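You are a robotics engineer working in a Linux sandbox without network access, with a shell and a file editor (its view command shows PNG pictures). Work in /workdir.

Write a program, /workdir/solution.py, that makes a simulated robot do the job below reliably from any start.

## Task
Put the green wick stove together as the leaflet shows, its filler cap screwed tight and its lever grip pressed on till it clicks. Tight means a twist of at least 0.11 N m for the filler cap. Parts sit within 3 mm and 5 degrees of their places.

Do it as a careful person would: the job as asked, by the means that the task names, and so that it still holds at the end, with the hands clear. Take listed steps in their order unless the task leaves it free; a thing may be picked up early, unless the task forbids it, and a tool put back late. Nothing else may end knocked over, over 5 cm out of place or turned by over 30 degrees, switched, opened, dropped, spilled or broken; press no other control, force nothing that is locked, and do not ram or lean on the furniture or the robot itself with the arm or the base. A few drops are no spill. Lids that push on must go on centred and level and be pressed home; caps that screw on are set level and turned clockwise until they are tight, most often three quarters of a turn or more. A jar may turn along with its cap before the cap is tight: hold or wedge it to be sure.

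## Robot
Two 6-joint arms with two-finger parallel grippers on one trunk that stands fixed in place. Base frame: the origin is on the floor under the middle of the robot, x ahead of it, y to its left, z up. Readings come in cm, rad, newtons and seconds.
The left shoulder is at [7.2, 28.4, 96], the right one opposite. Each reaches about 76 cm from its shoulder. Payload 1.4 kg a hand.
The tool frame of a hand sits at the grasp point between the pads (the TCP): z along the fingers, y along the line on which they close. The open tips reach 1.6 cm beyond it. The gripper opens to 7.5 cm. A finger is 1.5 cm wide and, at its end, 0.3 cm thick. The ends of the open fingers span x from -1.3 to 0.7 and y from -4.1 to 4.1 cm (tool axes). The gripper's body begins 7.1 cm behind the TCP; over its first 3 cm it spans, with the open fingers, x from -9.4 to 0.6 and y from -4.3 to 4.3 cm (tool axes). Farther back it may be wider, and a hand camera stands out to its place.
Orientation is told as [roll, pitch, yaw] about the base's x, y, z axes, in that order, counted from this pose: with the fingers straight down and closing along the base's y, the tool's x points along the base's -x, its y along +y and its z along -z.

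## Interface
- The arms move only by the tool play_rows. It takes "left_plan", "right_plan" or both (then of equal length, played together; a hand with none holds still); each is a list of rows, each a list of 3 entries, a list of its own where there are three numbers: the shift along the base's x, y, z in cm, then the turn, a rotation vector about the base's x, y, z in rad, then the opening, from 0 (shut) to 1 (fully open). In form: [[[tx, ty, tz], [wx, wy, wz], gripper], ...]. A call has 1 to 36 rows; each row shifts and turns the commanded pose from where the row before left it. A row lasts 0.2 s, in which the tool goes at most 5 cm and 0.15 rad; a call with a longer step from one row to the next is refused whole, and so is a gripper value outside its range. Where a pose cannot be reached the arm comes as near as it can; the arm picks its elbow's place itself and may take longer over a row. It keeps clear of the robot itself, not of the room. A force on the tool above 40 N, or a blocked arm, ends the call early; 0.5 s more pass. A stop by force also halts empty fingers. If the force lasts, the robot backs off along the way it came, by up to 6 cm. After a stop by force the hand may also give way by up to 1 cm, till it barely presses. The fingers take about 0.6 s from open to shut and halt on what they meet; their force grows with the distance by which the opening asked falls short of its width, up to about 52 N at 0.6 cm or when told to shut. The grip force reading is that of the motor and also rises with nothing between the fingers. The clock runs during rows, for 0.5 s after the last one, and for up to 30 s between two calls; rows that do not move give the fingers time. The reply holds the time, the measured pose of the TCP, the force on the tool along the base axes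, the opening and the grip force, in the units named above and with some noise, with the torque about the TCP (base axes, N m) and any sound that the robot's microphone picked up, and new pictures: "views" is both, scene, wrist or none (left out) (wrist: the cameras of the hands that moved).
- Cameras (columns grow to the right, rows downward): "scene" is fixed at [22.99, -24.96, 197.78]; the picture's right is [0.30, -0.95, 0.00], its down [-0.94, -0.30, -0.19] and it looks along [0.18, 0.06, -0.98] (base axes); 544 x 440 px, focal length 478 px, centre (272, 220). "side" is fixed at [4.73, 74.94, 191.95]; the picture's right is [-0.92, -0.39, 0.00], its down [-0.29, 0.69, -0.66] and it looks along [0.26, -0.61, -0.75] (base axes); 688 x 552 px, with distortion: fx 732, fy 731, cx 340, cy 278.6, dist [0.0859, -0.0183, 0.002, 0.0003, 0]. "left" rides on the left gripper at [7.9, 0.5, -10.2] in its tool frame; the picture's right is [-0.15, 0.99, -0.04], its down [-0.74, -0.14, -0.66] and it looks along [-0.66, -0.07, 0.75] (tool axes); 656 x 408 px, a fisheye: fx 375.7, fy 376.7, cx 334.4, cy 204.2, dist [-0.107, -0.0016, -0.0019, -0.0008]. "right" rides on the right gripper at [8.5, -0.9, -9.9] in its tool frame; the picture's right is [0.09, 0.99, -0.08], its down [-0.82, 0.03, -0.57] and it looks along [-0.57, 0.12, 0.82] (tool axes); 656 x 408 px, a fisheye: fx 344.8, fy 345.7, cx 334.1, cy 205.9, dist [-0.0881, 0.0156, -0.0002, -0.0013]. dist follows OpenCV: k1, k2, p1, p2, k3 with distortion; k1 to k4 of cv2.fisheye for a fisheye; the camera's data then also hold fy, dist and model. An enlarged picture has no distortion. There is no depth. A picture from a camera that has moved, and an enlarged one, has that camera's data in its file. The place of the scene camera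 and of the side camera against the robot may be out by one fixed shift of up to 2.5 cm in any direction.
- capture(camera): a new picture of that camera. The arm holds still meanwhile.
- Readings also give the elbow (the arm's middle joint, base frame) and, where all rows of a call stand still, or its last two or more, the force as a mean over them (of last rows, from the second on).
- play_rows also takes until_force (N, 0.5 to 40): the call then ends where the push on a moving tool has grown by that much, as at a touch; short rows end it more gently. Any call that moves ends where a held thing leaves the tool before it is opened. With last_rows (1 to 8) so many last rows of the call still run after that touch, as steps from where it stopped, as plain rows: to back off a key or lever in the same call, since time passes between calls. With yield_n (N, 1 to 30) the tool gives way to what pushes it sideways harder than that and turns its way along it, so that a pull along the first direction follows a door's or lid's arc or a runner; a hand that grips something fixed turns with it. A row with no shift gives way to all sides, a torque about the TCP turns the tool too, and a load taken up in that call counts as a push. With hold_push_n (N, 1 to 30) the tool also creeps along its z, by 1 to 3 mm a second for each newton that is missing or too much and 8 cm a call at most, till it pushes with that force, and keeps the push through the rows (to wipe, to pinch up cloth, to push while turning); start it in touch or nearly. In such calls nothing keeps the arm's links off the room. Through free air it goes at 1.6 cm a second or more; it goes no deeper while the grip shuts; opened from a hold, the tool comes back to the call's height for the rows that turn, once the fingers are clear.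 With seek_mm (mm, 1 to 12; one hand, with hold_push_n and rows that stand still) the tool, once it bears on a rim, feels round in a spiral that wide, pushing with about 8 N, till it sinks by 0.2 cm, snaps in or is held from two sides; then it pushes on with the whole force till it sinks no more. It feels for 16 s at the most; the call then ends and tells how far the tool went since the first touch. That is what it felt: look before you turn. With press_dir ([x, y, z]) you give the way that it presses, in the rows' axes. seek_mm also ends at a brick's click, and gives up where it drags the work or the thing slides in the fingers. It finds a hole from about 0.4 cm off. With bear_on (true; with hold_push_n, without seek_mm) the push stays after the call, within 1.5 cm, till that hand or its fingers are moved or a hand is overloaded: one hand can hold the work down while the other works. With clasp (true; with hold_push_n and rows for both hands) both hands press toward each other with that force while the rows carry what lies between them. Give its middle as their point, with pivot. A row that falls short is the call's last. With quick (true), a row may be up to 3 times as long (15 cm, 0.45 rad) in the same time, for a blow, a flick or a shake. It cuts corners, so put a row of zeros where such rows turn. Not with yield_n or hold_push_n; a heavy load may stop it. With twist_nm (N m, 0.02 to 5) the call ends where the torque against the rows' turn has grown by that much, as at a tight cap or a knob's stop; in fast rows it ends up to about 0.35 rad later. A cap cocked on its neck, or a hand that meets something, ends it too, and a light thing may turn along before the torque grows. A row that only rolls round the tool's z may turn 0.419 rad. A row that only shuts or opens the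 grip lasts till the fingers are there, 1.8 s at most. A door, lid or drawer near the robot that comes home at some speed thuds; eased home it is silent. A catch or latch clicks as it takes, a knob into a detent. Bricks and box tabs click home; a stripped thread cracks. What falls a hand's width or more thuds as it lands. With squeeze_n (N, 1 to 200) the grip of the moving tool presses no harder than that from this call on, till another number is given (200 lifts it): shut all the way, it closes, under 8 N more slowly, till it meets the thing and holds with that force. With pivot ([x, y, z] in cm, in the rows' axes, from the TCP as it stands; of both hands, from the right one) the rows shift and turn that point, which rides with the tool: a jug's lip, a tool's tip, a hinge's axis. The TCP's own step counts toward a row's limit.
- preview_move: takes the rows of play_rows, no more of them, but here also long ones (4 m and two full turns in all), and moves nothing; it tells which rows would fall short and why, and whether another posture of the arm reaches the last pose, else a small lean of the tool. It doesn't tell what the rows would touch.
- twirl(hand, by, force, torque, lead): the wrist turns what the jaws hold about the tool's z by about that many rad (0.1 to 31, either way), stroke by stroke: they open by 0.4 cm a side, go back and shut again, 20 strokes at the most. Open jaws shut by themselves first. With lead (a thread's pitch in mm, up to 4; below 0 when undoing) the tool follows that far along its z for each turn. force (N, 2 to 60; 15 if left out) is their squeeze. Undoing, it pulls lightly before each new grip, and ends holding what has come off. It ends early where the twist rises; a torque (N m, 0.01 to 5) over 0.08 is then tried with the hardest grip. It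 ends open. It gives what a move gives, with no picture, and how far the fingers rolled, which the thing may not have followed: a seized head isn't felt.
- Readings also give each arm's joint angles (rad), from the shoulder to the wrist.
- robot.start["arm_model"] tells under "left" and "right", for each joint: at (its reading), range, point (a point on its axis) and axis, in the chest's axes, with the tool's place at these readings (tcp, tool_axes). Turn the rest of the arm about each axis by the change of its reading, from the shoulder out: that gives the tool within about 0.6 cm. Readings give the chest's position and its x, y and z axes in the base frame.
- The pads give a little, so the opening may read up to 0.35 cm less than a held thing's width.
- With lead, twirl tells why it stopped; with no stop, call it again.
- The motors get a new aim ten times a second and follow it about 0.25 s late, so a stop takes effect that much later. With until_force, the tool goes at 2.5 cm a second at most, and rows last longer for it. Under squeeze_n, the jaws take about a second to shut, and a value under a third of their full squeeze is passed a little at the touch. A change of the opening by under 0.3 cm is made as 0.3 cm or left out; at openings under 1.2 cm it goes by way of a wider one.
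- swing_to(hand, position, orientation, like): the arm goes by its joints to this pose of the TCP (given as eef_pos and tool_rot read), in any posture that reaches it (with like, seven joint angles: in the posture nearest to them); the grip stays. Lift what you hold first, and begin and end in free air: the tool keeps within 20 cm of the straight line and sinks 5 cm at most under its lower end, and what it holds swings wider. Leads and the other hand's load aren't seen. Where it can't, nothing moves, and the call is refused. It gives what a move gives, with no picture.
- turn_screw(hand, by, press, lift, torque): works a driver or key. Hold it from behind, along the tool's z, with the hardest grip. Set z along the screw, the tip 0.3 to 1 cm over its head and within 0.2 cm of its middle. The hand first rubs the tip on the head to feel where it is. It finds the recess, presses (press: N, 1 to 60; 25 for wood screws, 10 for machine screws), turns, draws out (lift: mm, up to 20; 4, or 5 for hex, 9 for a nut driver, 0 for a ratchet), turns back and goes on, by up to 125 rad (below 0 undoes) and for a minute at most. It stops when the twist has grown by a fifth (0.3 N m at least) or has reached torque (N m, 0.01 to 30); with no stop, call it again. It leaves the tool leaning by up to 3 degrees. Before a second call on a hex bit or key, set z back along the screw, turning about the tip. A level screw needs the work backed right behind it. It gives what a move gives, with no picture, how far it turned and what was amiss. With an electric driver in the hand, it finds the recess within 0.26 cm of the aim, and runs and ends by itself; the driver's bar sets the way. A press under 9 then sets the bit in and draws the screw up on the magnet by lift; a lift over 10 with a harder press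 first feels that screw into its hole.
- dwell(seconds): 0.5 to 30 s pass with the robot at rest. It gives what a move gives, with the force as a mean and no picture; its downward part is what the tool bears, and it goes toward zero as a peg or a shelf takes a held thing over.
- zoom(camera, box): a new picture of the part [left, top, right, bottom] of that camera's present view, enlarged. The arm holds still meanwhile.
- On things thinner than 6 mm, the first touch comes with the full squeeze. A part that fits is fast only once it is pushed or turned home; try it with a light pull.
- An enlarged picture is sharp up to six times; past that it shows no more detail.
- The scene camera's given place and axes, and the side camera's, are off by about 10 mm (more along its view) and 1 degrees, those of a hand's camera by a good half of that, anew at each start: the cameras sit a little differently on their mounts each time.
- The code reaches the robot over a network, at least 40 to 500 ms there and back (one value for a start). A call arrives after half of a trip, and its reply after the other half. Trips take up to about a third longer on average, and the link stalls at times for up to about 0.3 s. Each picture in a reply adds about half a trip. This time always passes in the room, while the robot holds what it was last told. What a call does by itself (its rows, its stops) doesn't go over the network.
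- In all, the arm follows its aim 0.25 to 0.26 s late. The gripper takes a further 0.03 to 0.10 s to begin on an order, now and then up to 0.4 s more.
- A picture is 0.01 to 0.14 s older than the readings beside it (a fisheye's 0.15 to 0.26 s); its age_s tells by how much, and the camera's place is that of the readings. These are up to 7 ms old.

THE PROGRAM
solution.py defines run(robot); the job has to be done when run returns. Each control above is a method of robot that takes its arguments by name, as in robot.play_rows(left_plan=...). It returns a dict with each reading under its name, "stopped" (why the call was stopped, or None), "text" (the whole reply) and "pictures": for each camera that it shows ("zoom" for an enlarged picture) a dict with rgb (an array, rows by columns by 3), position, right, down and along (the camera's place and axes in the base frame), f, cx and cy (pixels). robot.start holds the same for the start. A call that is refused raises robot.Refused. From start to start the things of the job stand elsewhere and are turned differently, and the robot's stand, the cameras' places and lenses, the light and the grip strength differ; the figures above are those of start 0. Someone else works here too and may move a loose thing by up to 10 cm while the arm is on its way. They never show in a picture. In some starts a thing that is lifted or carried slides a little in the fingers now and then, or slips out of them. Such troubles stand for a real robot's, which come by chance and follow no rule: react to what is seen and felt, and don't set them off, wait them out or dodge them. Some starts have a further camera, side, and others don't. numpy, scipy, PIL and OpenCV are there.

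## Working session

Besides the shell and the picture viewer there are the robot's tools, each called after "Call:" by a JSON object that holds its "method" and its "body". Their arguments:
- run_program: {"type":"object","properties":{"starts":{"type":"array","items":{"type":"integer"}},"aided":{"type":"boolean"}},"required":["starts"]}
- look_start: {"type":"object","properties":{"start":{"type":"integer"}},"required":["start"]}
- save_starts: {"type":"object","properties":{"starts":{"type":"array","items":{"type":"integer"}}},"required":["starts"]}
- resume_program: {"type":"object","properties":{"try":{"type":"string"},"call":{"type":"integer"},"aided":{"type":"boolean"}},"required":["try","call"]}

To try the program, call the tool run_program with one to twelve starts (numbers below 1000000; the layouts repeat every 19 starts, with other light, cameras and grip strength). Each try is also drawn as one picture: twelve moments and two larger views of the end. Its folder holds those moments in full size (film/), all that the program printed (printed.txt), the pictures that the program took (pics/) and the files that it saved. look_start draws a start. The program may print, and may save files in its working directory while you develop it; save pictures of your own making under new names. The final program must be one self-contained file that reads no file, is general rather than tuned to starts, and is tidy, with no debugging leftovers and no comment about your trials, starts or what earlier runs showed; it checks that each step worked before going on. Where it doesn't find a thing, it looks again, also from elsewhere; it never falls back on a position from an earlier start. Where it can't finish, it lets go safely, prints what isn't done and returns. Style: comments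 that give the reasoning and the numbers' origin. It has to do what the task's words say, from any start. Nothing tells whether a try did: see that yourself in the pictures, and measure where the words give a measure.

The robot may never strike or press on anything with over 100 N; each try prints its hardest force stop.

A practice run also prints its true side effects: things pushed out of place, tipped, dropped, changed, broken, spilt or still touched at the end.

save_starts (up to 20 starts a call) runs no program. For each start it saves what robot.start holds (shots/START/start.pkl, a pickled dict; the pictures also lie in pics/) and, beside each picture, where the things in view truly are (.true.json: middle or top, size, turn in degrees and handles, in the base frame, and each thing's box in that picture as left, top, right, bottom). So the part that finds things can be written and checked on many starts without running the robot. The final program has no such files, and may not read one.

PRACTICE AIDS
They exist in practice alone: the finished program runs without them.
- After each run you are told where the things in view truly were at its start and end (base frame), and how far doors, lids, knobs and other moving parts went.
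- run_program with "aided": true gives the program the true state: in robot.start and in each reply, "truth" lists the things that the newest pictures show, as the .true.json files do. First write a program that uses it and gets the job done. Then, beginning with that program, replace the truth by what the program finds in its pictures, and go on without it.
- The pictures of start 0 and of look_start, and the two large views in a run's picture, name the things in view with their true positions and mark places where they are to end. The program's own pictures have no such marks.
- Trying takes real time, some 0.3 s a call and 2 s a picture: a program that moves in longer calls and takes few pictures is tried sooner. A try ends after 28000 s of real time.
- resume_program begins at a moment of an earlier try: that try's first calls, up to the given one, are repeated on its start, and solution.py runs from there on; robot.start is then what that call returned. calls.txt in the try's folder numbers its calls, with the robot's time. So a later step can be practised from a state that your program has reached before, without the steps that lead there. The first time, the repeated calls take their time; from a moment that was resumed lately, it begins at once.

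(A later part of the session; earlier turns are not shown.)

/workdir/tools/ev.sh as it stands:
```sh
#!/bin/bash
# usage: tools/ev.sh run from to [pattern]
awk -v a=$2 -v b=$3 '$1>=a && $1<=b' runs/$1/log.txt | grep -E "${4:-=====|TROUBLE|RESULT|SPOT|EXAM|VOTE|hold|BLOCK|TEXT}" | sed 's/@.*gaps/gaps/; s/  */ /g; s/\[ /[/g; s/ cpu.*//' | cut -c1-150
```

Call:
{"method": "run_program", "body": {"starts": [53,54,44,41,45,46]}}

```text
start 53: the program ran to its end; ended at 1671 s after 749 calls; force stops 0; side effects: none; picture: runs/042_start53/film.png
truly, at the start (base frame, cm): stove tank middle [42.7, -21.0, 79.5], turned -87.0 degrees; stove wick middle [27.9, 1.8, 80.5], turned -127.0 degrees; stove wick middle [26.9, -1.6, 80.5], turned -59.0 degrees; stove wick middle [25.9, -5.0, 80.5], turned -141.0 degrees; stove wick middle [24.9, -8.5, 80.5], turned 178.0 degrees; stove wick middle [31.7, 0.7, 80.5], turned 92.0 degrees; stove wick middle [30.7, -2.7, 80.5], turned -58.0 degrees; stove wick middle [29.7, -6.2, 80.5], turned -92.0 degrees; stove wick middle [28.7, -9.6, 80.5], turned 53.0 degrees; narrow burner sleeve middle [31.0, 11.3, 78.4], turned -89.0 degrees; wide burner sleeve middle [48.9, -50.6, 78.9], turned -157.0 degrees; heat shield middle [22.1, -47.5, 79.4], turned -65.0 degrees; flame spreader middle [31.7, 23.2, 75.9], turned 107.0 degrees; stove post middle [26.0, -61.0, 82.2], turned -91.0 degrees; stove post middle [24.9, -65.3, 82.2], turned 147.0 degrees; stove post middle [23.9, -69.7, 82.2], turned 125.0 degrees
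truly, at the end (base frame, cm): stove tank middle [42.7, -21.0, 79.5], turned -87.0 degrees; stove wick middle [27.9, 1.8, 80.5], turned -127.0 degrees; stove wick middle [26.9, -1.6, 80.5], turned -59.0 degrees; stove wick middle [25.9, -5.0, 80.5], turned -141.0 degrees; stove wick middle [24.9, -8.5, 80.5], turned 178.0 degrees; stove wick middle [31.7, 0.7, 80.5], turned 92.0 degrees; stove wick middle [30.7, -2.7, 80.5], turned -58.0 degrees; stove wick middle [29.7, -6.2, 80.5], turned -92.0 degrees; stove wick middle [28.7, -9.6, 80.5], turned 53.0 degrees; narrow burner sleeve middle [42.9, -22.5, 87.8], turned -142.0 degrees; wide burner sleeve middle [48.5, -56.3, 79.3], turned -70.0 degrees; heat shield middle [22.1, -47.5, 79.4], turned -65.0 degrees; flame spreader middle [42.8, -22.6, 92.5], turned 84.0 degrees; stove post middle [26.0, -61.0, 82.2], turned -91.0 degrees; stove post middle [24.9, -65.3, 82.2], turned 147.0 degrees; stove post middle [23.9, -69.7, 82.2], turned 125.0 degrees
narrow sleeve: dropped on purpose
narrow sleeve: it can't be seen how the narrow sleeve sits in the hand
spreader: dropped on purpose
wide sleeve: dropped on purpose
wide sleeve: the jaws missed the wide sleeve
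wide sleeve: the jaws missed the wide sleeve
wide sleeve: the jaws missed the wide sleeve
wide sleeve: the wide sleeve is nowhere to be seen
wide sleeve: no hand can get the wide sleeve to a place
wide sleeve: the wide sleeve is nowhere to be seen
wide sleeve: no hand can get the wide sleeve to a place
Stopped: the wide sleeve can't be put in. Not done: wide sleeve, shield.

start 54: the program ran to its end; ended at 910 s after 537 calls; force stops 0; side effects: none; picture: runs/042_start54/film.png
truly, at the start (base frame, cm): stove tank middle [46.6, 13.3, 79.3], turned -90.0 degrees; stove wick middle [28.0, -27.2, 80.3], turned -167.0 degrees; stove wick middle [29.7, -24.1, 80.3], turned -109.0 degrees; stove wick middle [31.3, -20.9, 80.3], turned -64.0 degrees; stove wick middle [33.0, -17.7, 80.3], turned 161.0 degrees; stove wick middle [24.5, -25.4, 80.3], turned -23.0 degrees; stove wick middle [26.1, -22.2, 80.3], turned 23.0 degrees; stove wick middle [27.8, -19.0, 80.3], turned 97.0 degrees; stove wick middle [29.5, -15.8, 80.3], turned 91.0 degrees; narrow burner sleeve middle [39.0, 61.5, 78.2], turned -169.0 degrees; wide burner sleeve middle [27.1, -0.2, 78.7], turned -164.0 degrees; heat shield middle [54.1, -8.6, 79.2], turned -10.0 degrees; flame spreader middle [26.8, 50.0, 75.7], turned -90.0 degrees; stove post middle [29.5, 28.9, 82.1], turned -153.0 degrees; stove post middle [29.8, 33.4, 82.1], turned -113.0 degrees; stove post middle [30.1, 37.9, 82.1], turned -4.0 degrees
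truly, at the end (base frame, cm): stove tank middle [46.6, 13.3, 79.3], turned -90.0 degrees; stove wick middle [28.0, -27.2, 80.3], turned -167.0 degrees; stove wick middle [29.7, -24.1, 80.3], turned -109.0 degrees; stove wick middle [31.3, -20.9, 80.3], turned -64.0 degrees; stove wick middle [33.0, -17.7, 80.3], turned 161.0 degrees; stove wick middle [24.5, -25.4, 80.3], turned -23.0 degrees; stove wick middle [26.1, -22.2, 80.3], turned 23.0 degrees; stove wick middle [27.8, -19.0, 80.3], turned 97.0 degrees; stove wick middle [29.5, -15.8, 80.3], turned 91.0 degrees; narrow burner sleeve middle [46.7, 11.8, 87.7], turned 167.0 degrees; wide burner sleeve middle [26.4, 13.4, 79.2], turned -161.0 degrees; heat shield middle [54.1, -8.6, 79.2], turned -10.0 degrees; flame spreader middle [46.6, 11.7, 92.3], turned -92.0 degrees; stove post middle [29.5, 28.9, 82.1], turned -153.0 degrees; stove post middle [29.8, 33.4, 82.1], turned -113.0 degrees; stove post middle [30.1, 37.9, 82.1], turned -4.0 degrees
narrow sleeve: the narrow sleeve isn't where it was
narrow sleeve: dropped on purpose
spreader: dropped on purpose
spreader: it can't be seen how the spreader sits in the hand
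wide sleeve: dropped on purpose
wide sleeve: no hand can get the wide sleeve to a place
wide sleeve: no hand can get the wide sleeve to a place
wide sleeve: no hand can get the wide sleeve to a place
wide sleeve: no hand can get the wide sleeve to a place
wide sleeve: no hand can get the wide sleeve to a place
wide sleeve: no hand can get the wide sleeve to a place
wide sleeve: no hand can get the wide sleeve to a place
Stopped: the wide sleeve can't be put in. Not done: wide sleeve, shield.

start 44: the program ran to its end; ended at 2102 s after 972 calls; force stops 0; side effects: stove shell on the floor; stove knob on the floor; picture: runs/042_start44/film.png
truly, at the start (base frame, cm): stove tank middle [60.9, -7.7, 78.1], turned -80.0 degrees; stove wick middle [40.6, 21.7, 79.1], turned 171.0 degrees; stove wick middle [40.9, 18.2, 79.1], turned -69.0 degrees; stove wick middle [41.3, 14.7, 79.1], turned 148.0 degrees; stove wick middle [41.7, 11.2, 79.1], turned -87.0 degrees; stove wick middle [44.5, 22.1, 79.1], turned 86.0 degrees; stove wick middle [44.9, 18.6, 79.1], turned 156.0 degrees; stove wick middle [45.2, 15.1, 79.1], turned -41.0 degrees; stove wick middle [45.6, 11.6, 79.1], turned -97.0 degrees; narrow burner sleeve middle [67.0, 40.0, 77.1], turned -72.0 degrees; wide burner sleeve middle [68.0, -37.2, 77.6], turned -106.0 degrees; heat shield middle [49.9, -36.2, 78.0], turned -38.0 degrees; flame spreader middle [41.5, 37.6, 74.6], turned 109.0 degrees; stove post middle [47.2, -45.7, 80.9], turned 150.0 degrees; stove post middle [46.2, -50.1, 80.9], turned -135.0 degrees; stove post middle [45.3, -54.4, 80.9], turned -76.0 degrees
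truly, at the end (base frame, cm): stove tank middle [60.9, -7.7, 78.1], turned -80.0 degrees; stove wick middle [40.6, 21.7, 79.1], turned 171.0 degrees; stove wick middle [40.9, 18.2, 79.1], turned -69.0 degrees; stove wick middle [41.3, 14.7, 79.1], turned 148.0 degrees; stove wick middle [41.7, 11.2, 79.1], turned -87.0 degrees; stove wick middle [44.5, 22.1, 79.1], turned 86.0 degrees; stove wick middle [44.9, 18.6, 79.1], turned 156.0 degrees; stove wick middle [45.2, 15.1, 79.1], turned -41.0 degrees; stove wick middle [45.6, 11.6, 79.1], turned -97.0 degrees; narrow burner sleeve middle [61.3, -9.2, 86.4], turned -90.0 degrees; wide burner sleeve middle [61.2, -9.2, 86.9], turned -34.0 degrees; heat shield middle [33.1, -38.0, 4.0], turned 51.0 degrees; flame spreader middle [61.2, -9.3, 91.0], turned 53.0 degrees; stove post middle [47.2, -45.7, 80.9], turned 150.0 degrees; stove post middle [46.2, -50.1, 80.9], turned -135.0 degrees; stove post middle [45.3, -54.4, 80.9], turned -76.0 degrees
narrow sleeve: dropped on purpose
spreader: dropped on purpose
spreader: the spreader is nowhere to be seen
wide sleeve: dropped on purpose
shield: dropped on purpose
shield: the shield is nowhere to be seen
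shield: the shield is nowhere to be seen
shield: the shield is nowhere to be seen
shield: the shield is nowhere to be seen
shield: the shield is nowhere to be seen
shield: the shield is nowhere to be seen
shield: the shield is nowhere to be seen
Stopped: the shield can't be put in. Not done: shield.

start 41: the program ran to its end; ended at 968 s after 387 calls; force stops 0; side effects: none; picture: runs/042_start41/film.png
truly, at the start (base frame, cm): stove tank middle [45.9, -13.9, 79.2], turned -76.0 degrees; stove wick middle [24.4, 9.4, 80.2], turned 113.0 degrees; stove wick middle [24.9, 6.0, 80.2], turned 34.0 degrees; stove wick middle [29.2, 3.0, 80.2], turned 54.0 degrees; stove wick middle [25.8, -0.9, 80.2], turned 153.0 degrees; stove wick middle [28.3, 9.9, 80.2], turned 54.0 degrees; stove wick middle [35.1, -53.7, 80.2], turned -69.0 degrees; stove wick middle [34.2, -58.0, 80.2], turned 108.0 degrees; stove wick middle [28.7, 6.5, 80.2], turned 121.0 degrees; narrow burner sleeve middle [31.1, 28.9, 78.1], turned 67.0 degrees; wide burner sleeve middle [44.7, -36.3, 78.6], turned -91.0 degrees; heat shield middle [31.2, -39.4, 79.1], turned -167.0 degrees; flame spreader middle [24.1, -29.7, 75.7], turned 147.0 degrees; stove post middle [29.7, -0.4, 81.8], turned -94.0 degrees; stove post middle [25.4, 2.5, 81.8], turned -96.0 degrees; stove post middle [36.0, -49.5, 81.8], turned 152.0 degrees
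truly, at the end (base frame, cm): stove tank middle [45.9, -13.9, 79.2], turned -76.0 degrees; stove wick middle [24.4, 9.4, 80.2], turned 113.0 degrees; stove wick middle [24.9, 6.0, 80.2], turned 34.0 degrees; stove wick middle [29.2, 3.0, 80.2], turned 54.0 degrees; stove wick middle [25.8, -0.9, 80.2], turned 153.0 degrees; stove wick middle [28.3, 9.9, 80.2], turned 54.0 degrees; stove wick middle [35.1, -53.7, 80.2], turned -69.0 degrees; stove wick middle [34.2, -58.0, 80.2], turned 108.0 degrees; stove wick middle [28.7, 6.5, 80.2], turned 121.0 degrees; narrow burner sleeve middle [31.1, 28.9, 78.1], turned 67.0 degrees; wide burner sleeve middle [44.7, -36.3, 78.6], turned -91.0 degrees; heat shield middle [31.2, -39.4, 79.1], turned -167.0 degrees; flame spreader middle [24.1, -29.7, 75.7], turned 147.0 degrees; stove post middle [29.7, -0.4, 81.8], turned -94.0 degrees; stove post middle [25.4, 2.5, 81.8], turned -96.0 degrees; stove post middle [36.0, -49.5, 81.8], turned 152.0 degrees
grip: dropped on purpose
grip: the grip is nowhere to be seen
grip: the grip is nowhere to be seen
grip: the grip is nowhere to be seen
grip: the grip is nowhere to be seen
grip: the grip is nowhere to be seen
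grip: the grip is nowhere to be seen
grip: the grip is nowhere to be seen
Stopped: the grip can't be put in. Not done: grip, cap, wick.

start 45: the program ran to its end; ended at 2643 s after 1099 calls; force stops 0; side effects: stove cap on the floor; picture: runs/042_start45/film.png
truly, at the start (base frame, cm): stove tank middle [51.4, -19.8, 78.1], turned -104.0 degrees; stove wick middle [27.4, -52.9, 79.1], turned -48.0 degrees; stove wick middle [34.9, 6.8, 79.1], turned -134.0 degrees; stove wick middle [26.2, -59.8, 79.1], turned 99.0 degrees; stove wick middle [25.6, -63.2, 79.1], turned 150.0 degrees; stove wick middle [31.3, -53.6, 79.1], turned 92.0 degrees; stove wick middle [33.9, 2.5, 79.1], turned 92.0 degrees; stove wick middle [30.0, -60.4, 79.1], turned -145.0 degrees; stove wick middle [29.4, -63.9, 79.1], turned -53.0 degrees; narrow burner sleeve middle [45.6, 22.0, 77.0], turned -63.0 degrees; wide burner sleeve middle [49.2, -45.5, 77.5], turned -78.0 degrees; heat shield middle [30.3, -43.2, 78.0], turned -75.0 degrees; flame spreader middle [31.9, -30.9, 74.6], turned -98.0 degrees; stove post middle [36.0, 11.0, 80.8], turned 15.0 degrees; stove post middle [26.8, -56.3, 80.8], turned -88.0 degrees; stove post middle [30.6, -57.0, 80.8], turned 93.0 degrees
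truly, at the end (base frame, cm): stove tank middle [51.4, -19.8, 78.1], turned -104.0 degrees; stove wick middle [27.4, -52.9, 79.1], turned -48.0 degrees; stove wick middle [34.9, 6.8, 79.1], turned -134.0 degrees; stove wick middle [26.2, -59.8, 79.1], turned 99.0 degrees; stove wick middle [25.6, -63.2, 79.1], turned 150.0 degrees; stove wick middle [31.3, -53.6, 79.1], turned 92.0 degrees; stove wick middle [33.9, 2.5, 79.1], turned 92.0 degrees; stove wick middle [30.0, -60.4, 79.1], turned -145.0 degrees; stove wick middle [29.4, -63.9, 79.1], turned -53.0 degrees; narrow burner sleeve middle [31.4, -11.2, 77.0], turned -72.0 degrees; wide burner sleeve middle [49.2, -45.5, 77.5], turned -78.0 degrees; heat shield middle [30.3, -43.2, 78.0], turned -75.0 degrees; flame spreader middle [31.9, -30.9, 74.6], turned -98.0 degrees; stove post middle [36.0, 11.0, 80.8], turned 15.0 degrees; stove post middle [26.8, -56.3, 80.8], turned -88.0 degrees; stove post middle [30.6, -57.0, 80.8], turned 93.0 degrees
grip: dropped on purpose
The grip has clicked at 18 N.
cap: dropped on purpose
cap: the cap isn't where it was
cap: the cap is nowhere to be seen
cap: the cap isn't where it was
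cap: the cap is nowhere to be seen
cap: the cap isn't where it was
cap: it can't be seen how the narrow sleeve sits in the hand
cap: it can't be seen how the narrow sleeve sits in the hand
Stopped: the cap can't be put in. Not done: cap, wick.

start 46: the program ran to its end; ended at 4735 s after 2210 calls; force stops 0; side effects: stove post block tipped; picture: runs/042_start46/film.png
truly, at the start (base frame, cm): stove tank middle [44.6, -25.6, 78.6], turned -93.0 degrees; stove wick middle [32.2, 2.0, 79.6], turned -37.0 degrees; stove wick middle [26.2, -55.4, 79.6], turned 71.0 degrees; stove wick middle [31.7, -4.6, 79.6], turned -143.0 degrees; stove wick middle [32.0, -1.3, 79.6], turned -176.0 degrees; stove wick middle [26.7, -59.5, 79.6], turned 76.0 degrees; stove wick middle [35.7, -1.6, 79.6], turned -1.0 degrees; stove wick middle [35.4, -4.9, 79.6], turned 71.0 degrees; stove wick middle [35.1, -8.3, 79.6], turned -132.0 degrees; narrow burner sleeve middle [35.5, 13.6, 77.6], turned 67.0 degrees; wide burner sleeve middle [52.1, -47.9, 78.1], turned -94.0 degrees; heat shield middle [37.7, -45.9, 78.5], turned -85.0 degrees; flame spreader middle [30.4, -18.4, 75.2], turned -89.0 degrees; stove post middle [31.4, -8.0, 81.2], turned -58.0 degrees; stove post middle [35.9, 1.7, 81.2], turned -176.0 degrees; stove post middle [27.3, -63.7, 81.2], turned -178.0 degrees
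truly, at the end (base frame, cm): stove tank middle [48.7, -16.5, 78.6], turned -93.0 degrees; stove wick middle [51.9, -16.9, 80.1], turned -42.0 degrees; stove wick middle [31.9, -32.4, 78.8], turned -43.0 degrees; stove wick middle [45.4, -16.5, 80.1], turned -36.0 degrees; stove wick middle [51.7, -19.6, 80.1], turned 140.0 degrees; stove wick middle [49.8, -21.3, 80.1], turned -130.0 degrees; stove wick middle [47.4, -14.7, 80.1], turned 2.0 degrees; stove wick middle [50.2, -14.8, 80.1], turned 78.0 degrees; stove wick middle [47.0, -21.2, 80.1], turned -165.0 degrees; narrow burner sleeve middle [26.2, 16.1, 77.6], turned 132.0 degrees; wide burner sleeve middle [46.0, -51.8, 78.1], turned -158.0 degrees; heat shield middle [35.8, -32.1, 78.5], turned -148.0 degrees; flame spreader middle [30.4, -18.4, 75.2], turned -89.0 degrees; stove post middle [31.3, -8.0, 81.2], turned -60.0 degrees; stove post middle [35.7, 1.7, 81.2], turned -173.0 degrees; stove post middle [40.3, -53.2, 80.7], turned -129.0 degrees
grip: the tank isn't where it was
grip: dropped on purpose
The grip has clicked at 15 N.
cap: dropped on purpose
The cap is tight at 0.40 N m.
wick: dropped on purpose
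wick: it can't be seen how the wick sits in the hand
wick: the tank isn't where it was
wick: it can't be seen how the wick sits in the hand
wick: the tank isn't where it was
wick: the wick is nowhere to be seen
wick: no hand can get the wick to a place
wick: the wick isn't where it was
wick: no hand can get the wick to a place
Stopped: the wick can't be put in. Not done: wick.
```

```bash
cd /workdir; tools/ev.sh 042_start46 0 3000 "DROP|TROUBLE|EXAM|=====|TEXT" | awk '$1>500' | cut -c1-125 | head -60
```

```text
524 DROP wick [34.32 -50.19 91.56]
525 TEXT play_rows None heard: thud
526 TROUBLE dropped on purpose gaps [3.31, 0.0]
551 EXAMINE wick 0.81 [34.43 -50.36 74.01] z [-0. 0. 1.]
551 ===== wick right q 0.70 pinch 0 tilt 30 [31.74 1.73 74.57] [51.41 -17.18 75.12] SEAT
608 ===== wick right q 0.70 pinch 0 tilt 30 [31.46 -1.57 74.57] [51.27 -19.86 75.14] SEAT
670 ===== wick right q 0.70 pinch 0 tilt 30 [34.9 -5.22 74.57] [49.62 -15.13 75.14] SEAT
725 ===== wick right q 0.70 pinch 0 tilt 30 [26.17 -59.75 74.57] [49.28 -21.63 75.14] SEAT
781 ===== wick right q 0.70 pinch 0 tilt 30 [35.13 -1.9 74.54] [46.94 -14.96 75.13] SEAT
833 ===== wick right q 0.70 pinch 0 tilt 30 [34.53 -8.58 74.55] [46.6 -21.48 75.13] SEAT
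888 ===== wick right q 0.70 pinch 0 tilt 30 [31.06 -4.95 74.54] [44.93 -16.78 75.12] SEAT
949 ===== wick right q 0.47 pinch 0 tilt 0 [34.43 -50.36 74. ] [44.78 -19.48 75.12] SEAT
975 TROUBLE it can't be seen how the wick sits in the hand gaps [3.31, 0.93]
1044 EXAMINE shield -0.50 [36.42 39.57 79.68] z [0.22 0.98 0. ]
1063 EXAMINE shield -0.80 [46.97 -38.83 79.68] z [-0.96 0.3 0. ]
1084 ===== wick right q 0.89 pinch 1 tilt -180 [-2.89 -58.1 93.24] [44.75 -19.48 75.12] SEAT
1090 TROUBLE the tank isn't where it was gaps [3.31, 0.93]
1151 EXAMINE shield -0.80 [67.55 26.47 73.3 ] z [0.19 -0.02 0.98]
1175 EXAMINE shield -0.68 [46.81 -38.05 77.42] z [-0.97 -0.23 -0. ]
1190 EXAMINE shield -0.39 [26.97 41.54 77.58] z [0.22 0.98 0. ]
1191 TEXT play_rows None left hand out of reach, approached as far as the arm can: row 16 (row 16: the arm would meet the oth
1204 EXAMINE shield -0.80 [80.79 -35.49 80.48] z [-0.59 0.76 0.27]
1217 EXAMINE shield -0.58 [52.33 7.54 72.21] z [0.01 0.13 0.99]
1229 EXAMINE shield -0.80 [44.04 10.76 79.38] z [0.02 0.31 0.95]
1258 EXAMINE tank 0.93 [48.08 -18.31 74. ] z [-0. 0. 1.]
1277 EXAMINE narrow sleeve 0.60 [25.78 15.83 73.99] z [-0. -0. 1.]
1296 EXAMINE wide sleeve 0.56 [43.62 -54.23 74.01] z [-0. 0. 1.]
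1296 ===== wick right q 0.78 pinch 1 tilt -180 [38.56 -70.72 83.79] [44.75 -19.48 75.12] SEAT
1306 TROUBLE it can't be seen how the wick sits in the hand gaps [3.31, 0.93]
1369 TEXT play_rows None left hand out of reach, approached as far as the arm can: row 13 (row 13: joint 6 at its end (1 is a
1379 EXAMINE short rack -0.60 [45.14 56.58 74. ] z [0. 0. 1.]
1380 TEXT play_rows None left hand out of reach, approached as far as the arm can: row 19 (row 19: the arm would meet the oth
1404 ===== wick right q 0.71 pinch 1 tilt -180 [-3.44 -58.62 93.55] [44.67 -19.52 75.12] SEAT
1417 TROUBLE the tank isn't where it was gaps [3.31, 0.93]
1491 EXAMINE short rack -0.60 [62.59 44.14 74.01] z [0. 0. 1.]
1509 EXAMINE short rack -0.80 [45.52 -55.7 74.01] z [0. 0. 1.]
1524 EXAMINE short rack -0.80 [43.74 40.25 74.01] z [0. 0. 1.]
1551 EXAMINE tank 1.26 [48.03 -18.42 74.01] z [0. 0. 1.]
1617 EXAMINE wick -0.43 [55.92 -8.71 74.42] z [0.05 1. 0. ]
1628 TEXT play_rows None left hand out of reach, approached as far as the arm can: row 23 (row 23: the arm can't take that po
1633 EXAMINE wick -0.60 [36.85 -4.89 74.01] z [0. 0. 1.]
1647 EXAMINE wick -0.14 [63.72 63.12 76.96] z [0.94 0.07 -0.33]
1648 TEXT play_rows None left hand out of reach, approached as far as the arm can: row 16 (row 16: the arm would meet the oth
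1660 EXAMINE wick -0.80 [54.93 -39.81 74.42] z [0.81 0.59 0. ]
1661 TEXT play_rows None right hand out of reach, approached as far as the arm can: row 24 (row 24: the arm would meet the ot
1672 EXAMINE wick -0.49 [50.76 5.95 74.87] z [0.18 0.44 0.88]
1683 EXAMINE wick 0.02 [46.09 -60.43 74.41] z [-0.92 0.39 -0. ]
1692 EXAMINE wick 0.00 [74.94 75.2 75.89] z [-0.01 0.98 -0.18]
1704 EXAMINE wick -0.12 [79.9 77.67 72.44] z [-0.77 0.58 0.28]
1715 EXAMINE wick -0.03 [50.4 4.83 74.42] z [0.99 0.11 0. ]
1716 TROUBLE the wick is nowhere to be seen gaps [3.31, 2.43]
1740 EXAMINE wick 0.04 [31.39 -32.61 74.66] z [-0.13 -0.14 0.98]
1761 EXAMINE wick -0.42 [48.85 -69.12 76. ] z [0.26 0.75 0.6 ]
1792 EXAMINE wick -0.35 [36.26 -39.57 75.63] z [0.45 0.52 0.73]
1817 EXAMINE wick 0.21 [83.55 16.8 76.02] z [-0.89 0.05 0.46]
1826 EXAMINE wick -0.20 [70.35 15.47 76.08] z [0.84 0.2 -0.5 ]
1836 EXAMINE wick -0.53 [57.24 6.21 74.79] z [0.06 1. -0.02]
1844 EXAMINE wick -0.25 [80.43 38.57 72.21] z [-0.92 0.27 0.29]
1853 EXAMINE wick -0.36 [77.14 40.98 76.53] z [1. -0.06 -0.02]
1865 EXAMINE wick -0.60 [62.08 -36.42 79.58] z [-0.33 0.94 0.05]
```

View /workdir/runs/042_start46/film.png

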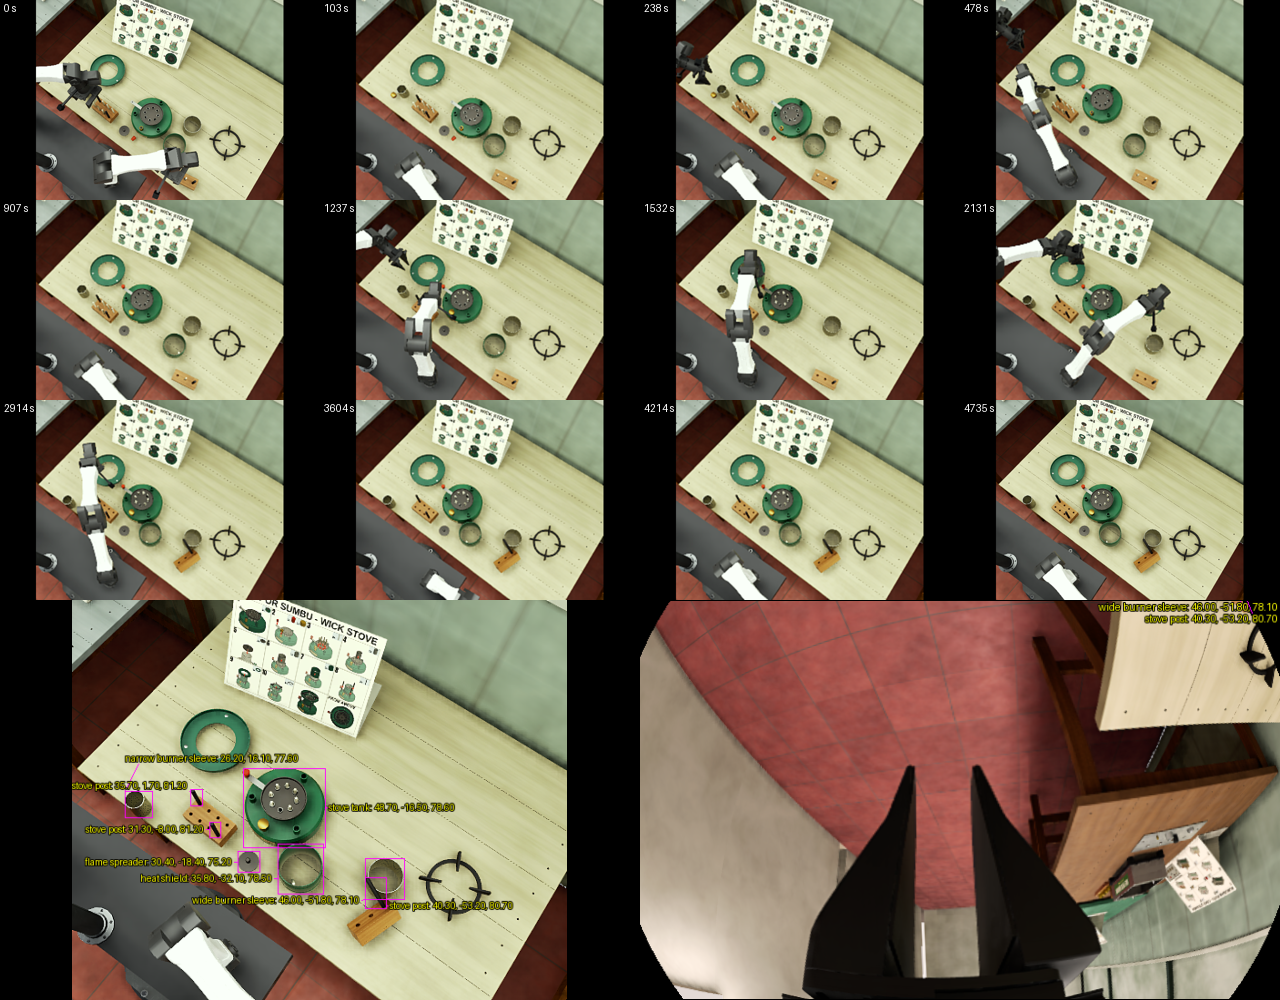

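```bash
cd /workdir && wc -l src/* && ls runs | tail -20
```

```text
      8 src/HEAD.txt
      0 src/__pycache__
    101 src/a_geom.py
    242 src/b_shape.py
     79 src/c_belief.py
    191 src/d_view.py
     89 src/e_kin.py
    105 src/f_parts.py
    188 src/g_arm.py
    246 src/h_world.py
    163 src/i_hunt.py
    172 src/j_route.py
    253 src/k_survey.py
    302 src/l_plan.py
    463 src/m_handle.py
    131 src/n_job.py
   2733 totalwc: src/__pycache__: Is a directory
```

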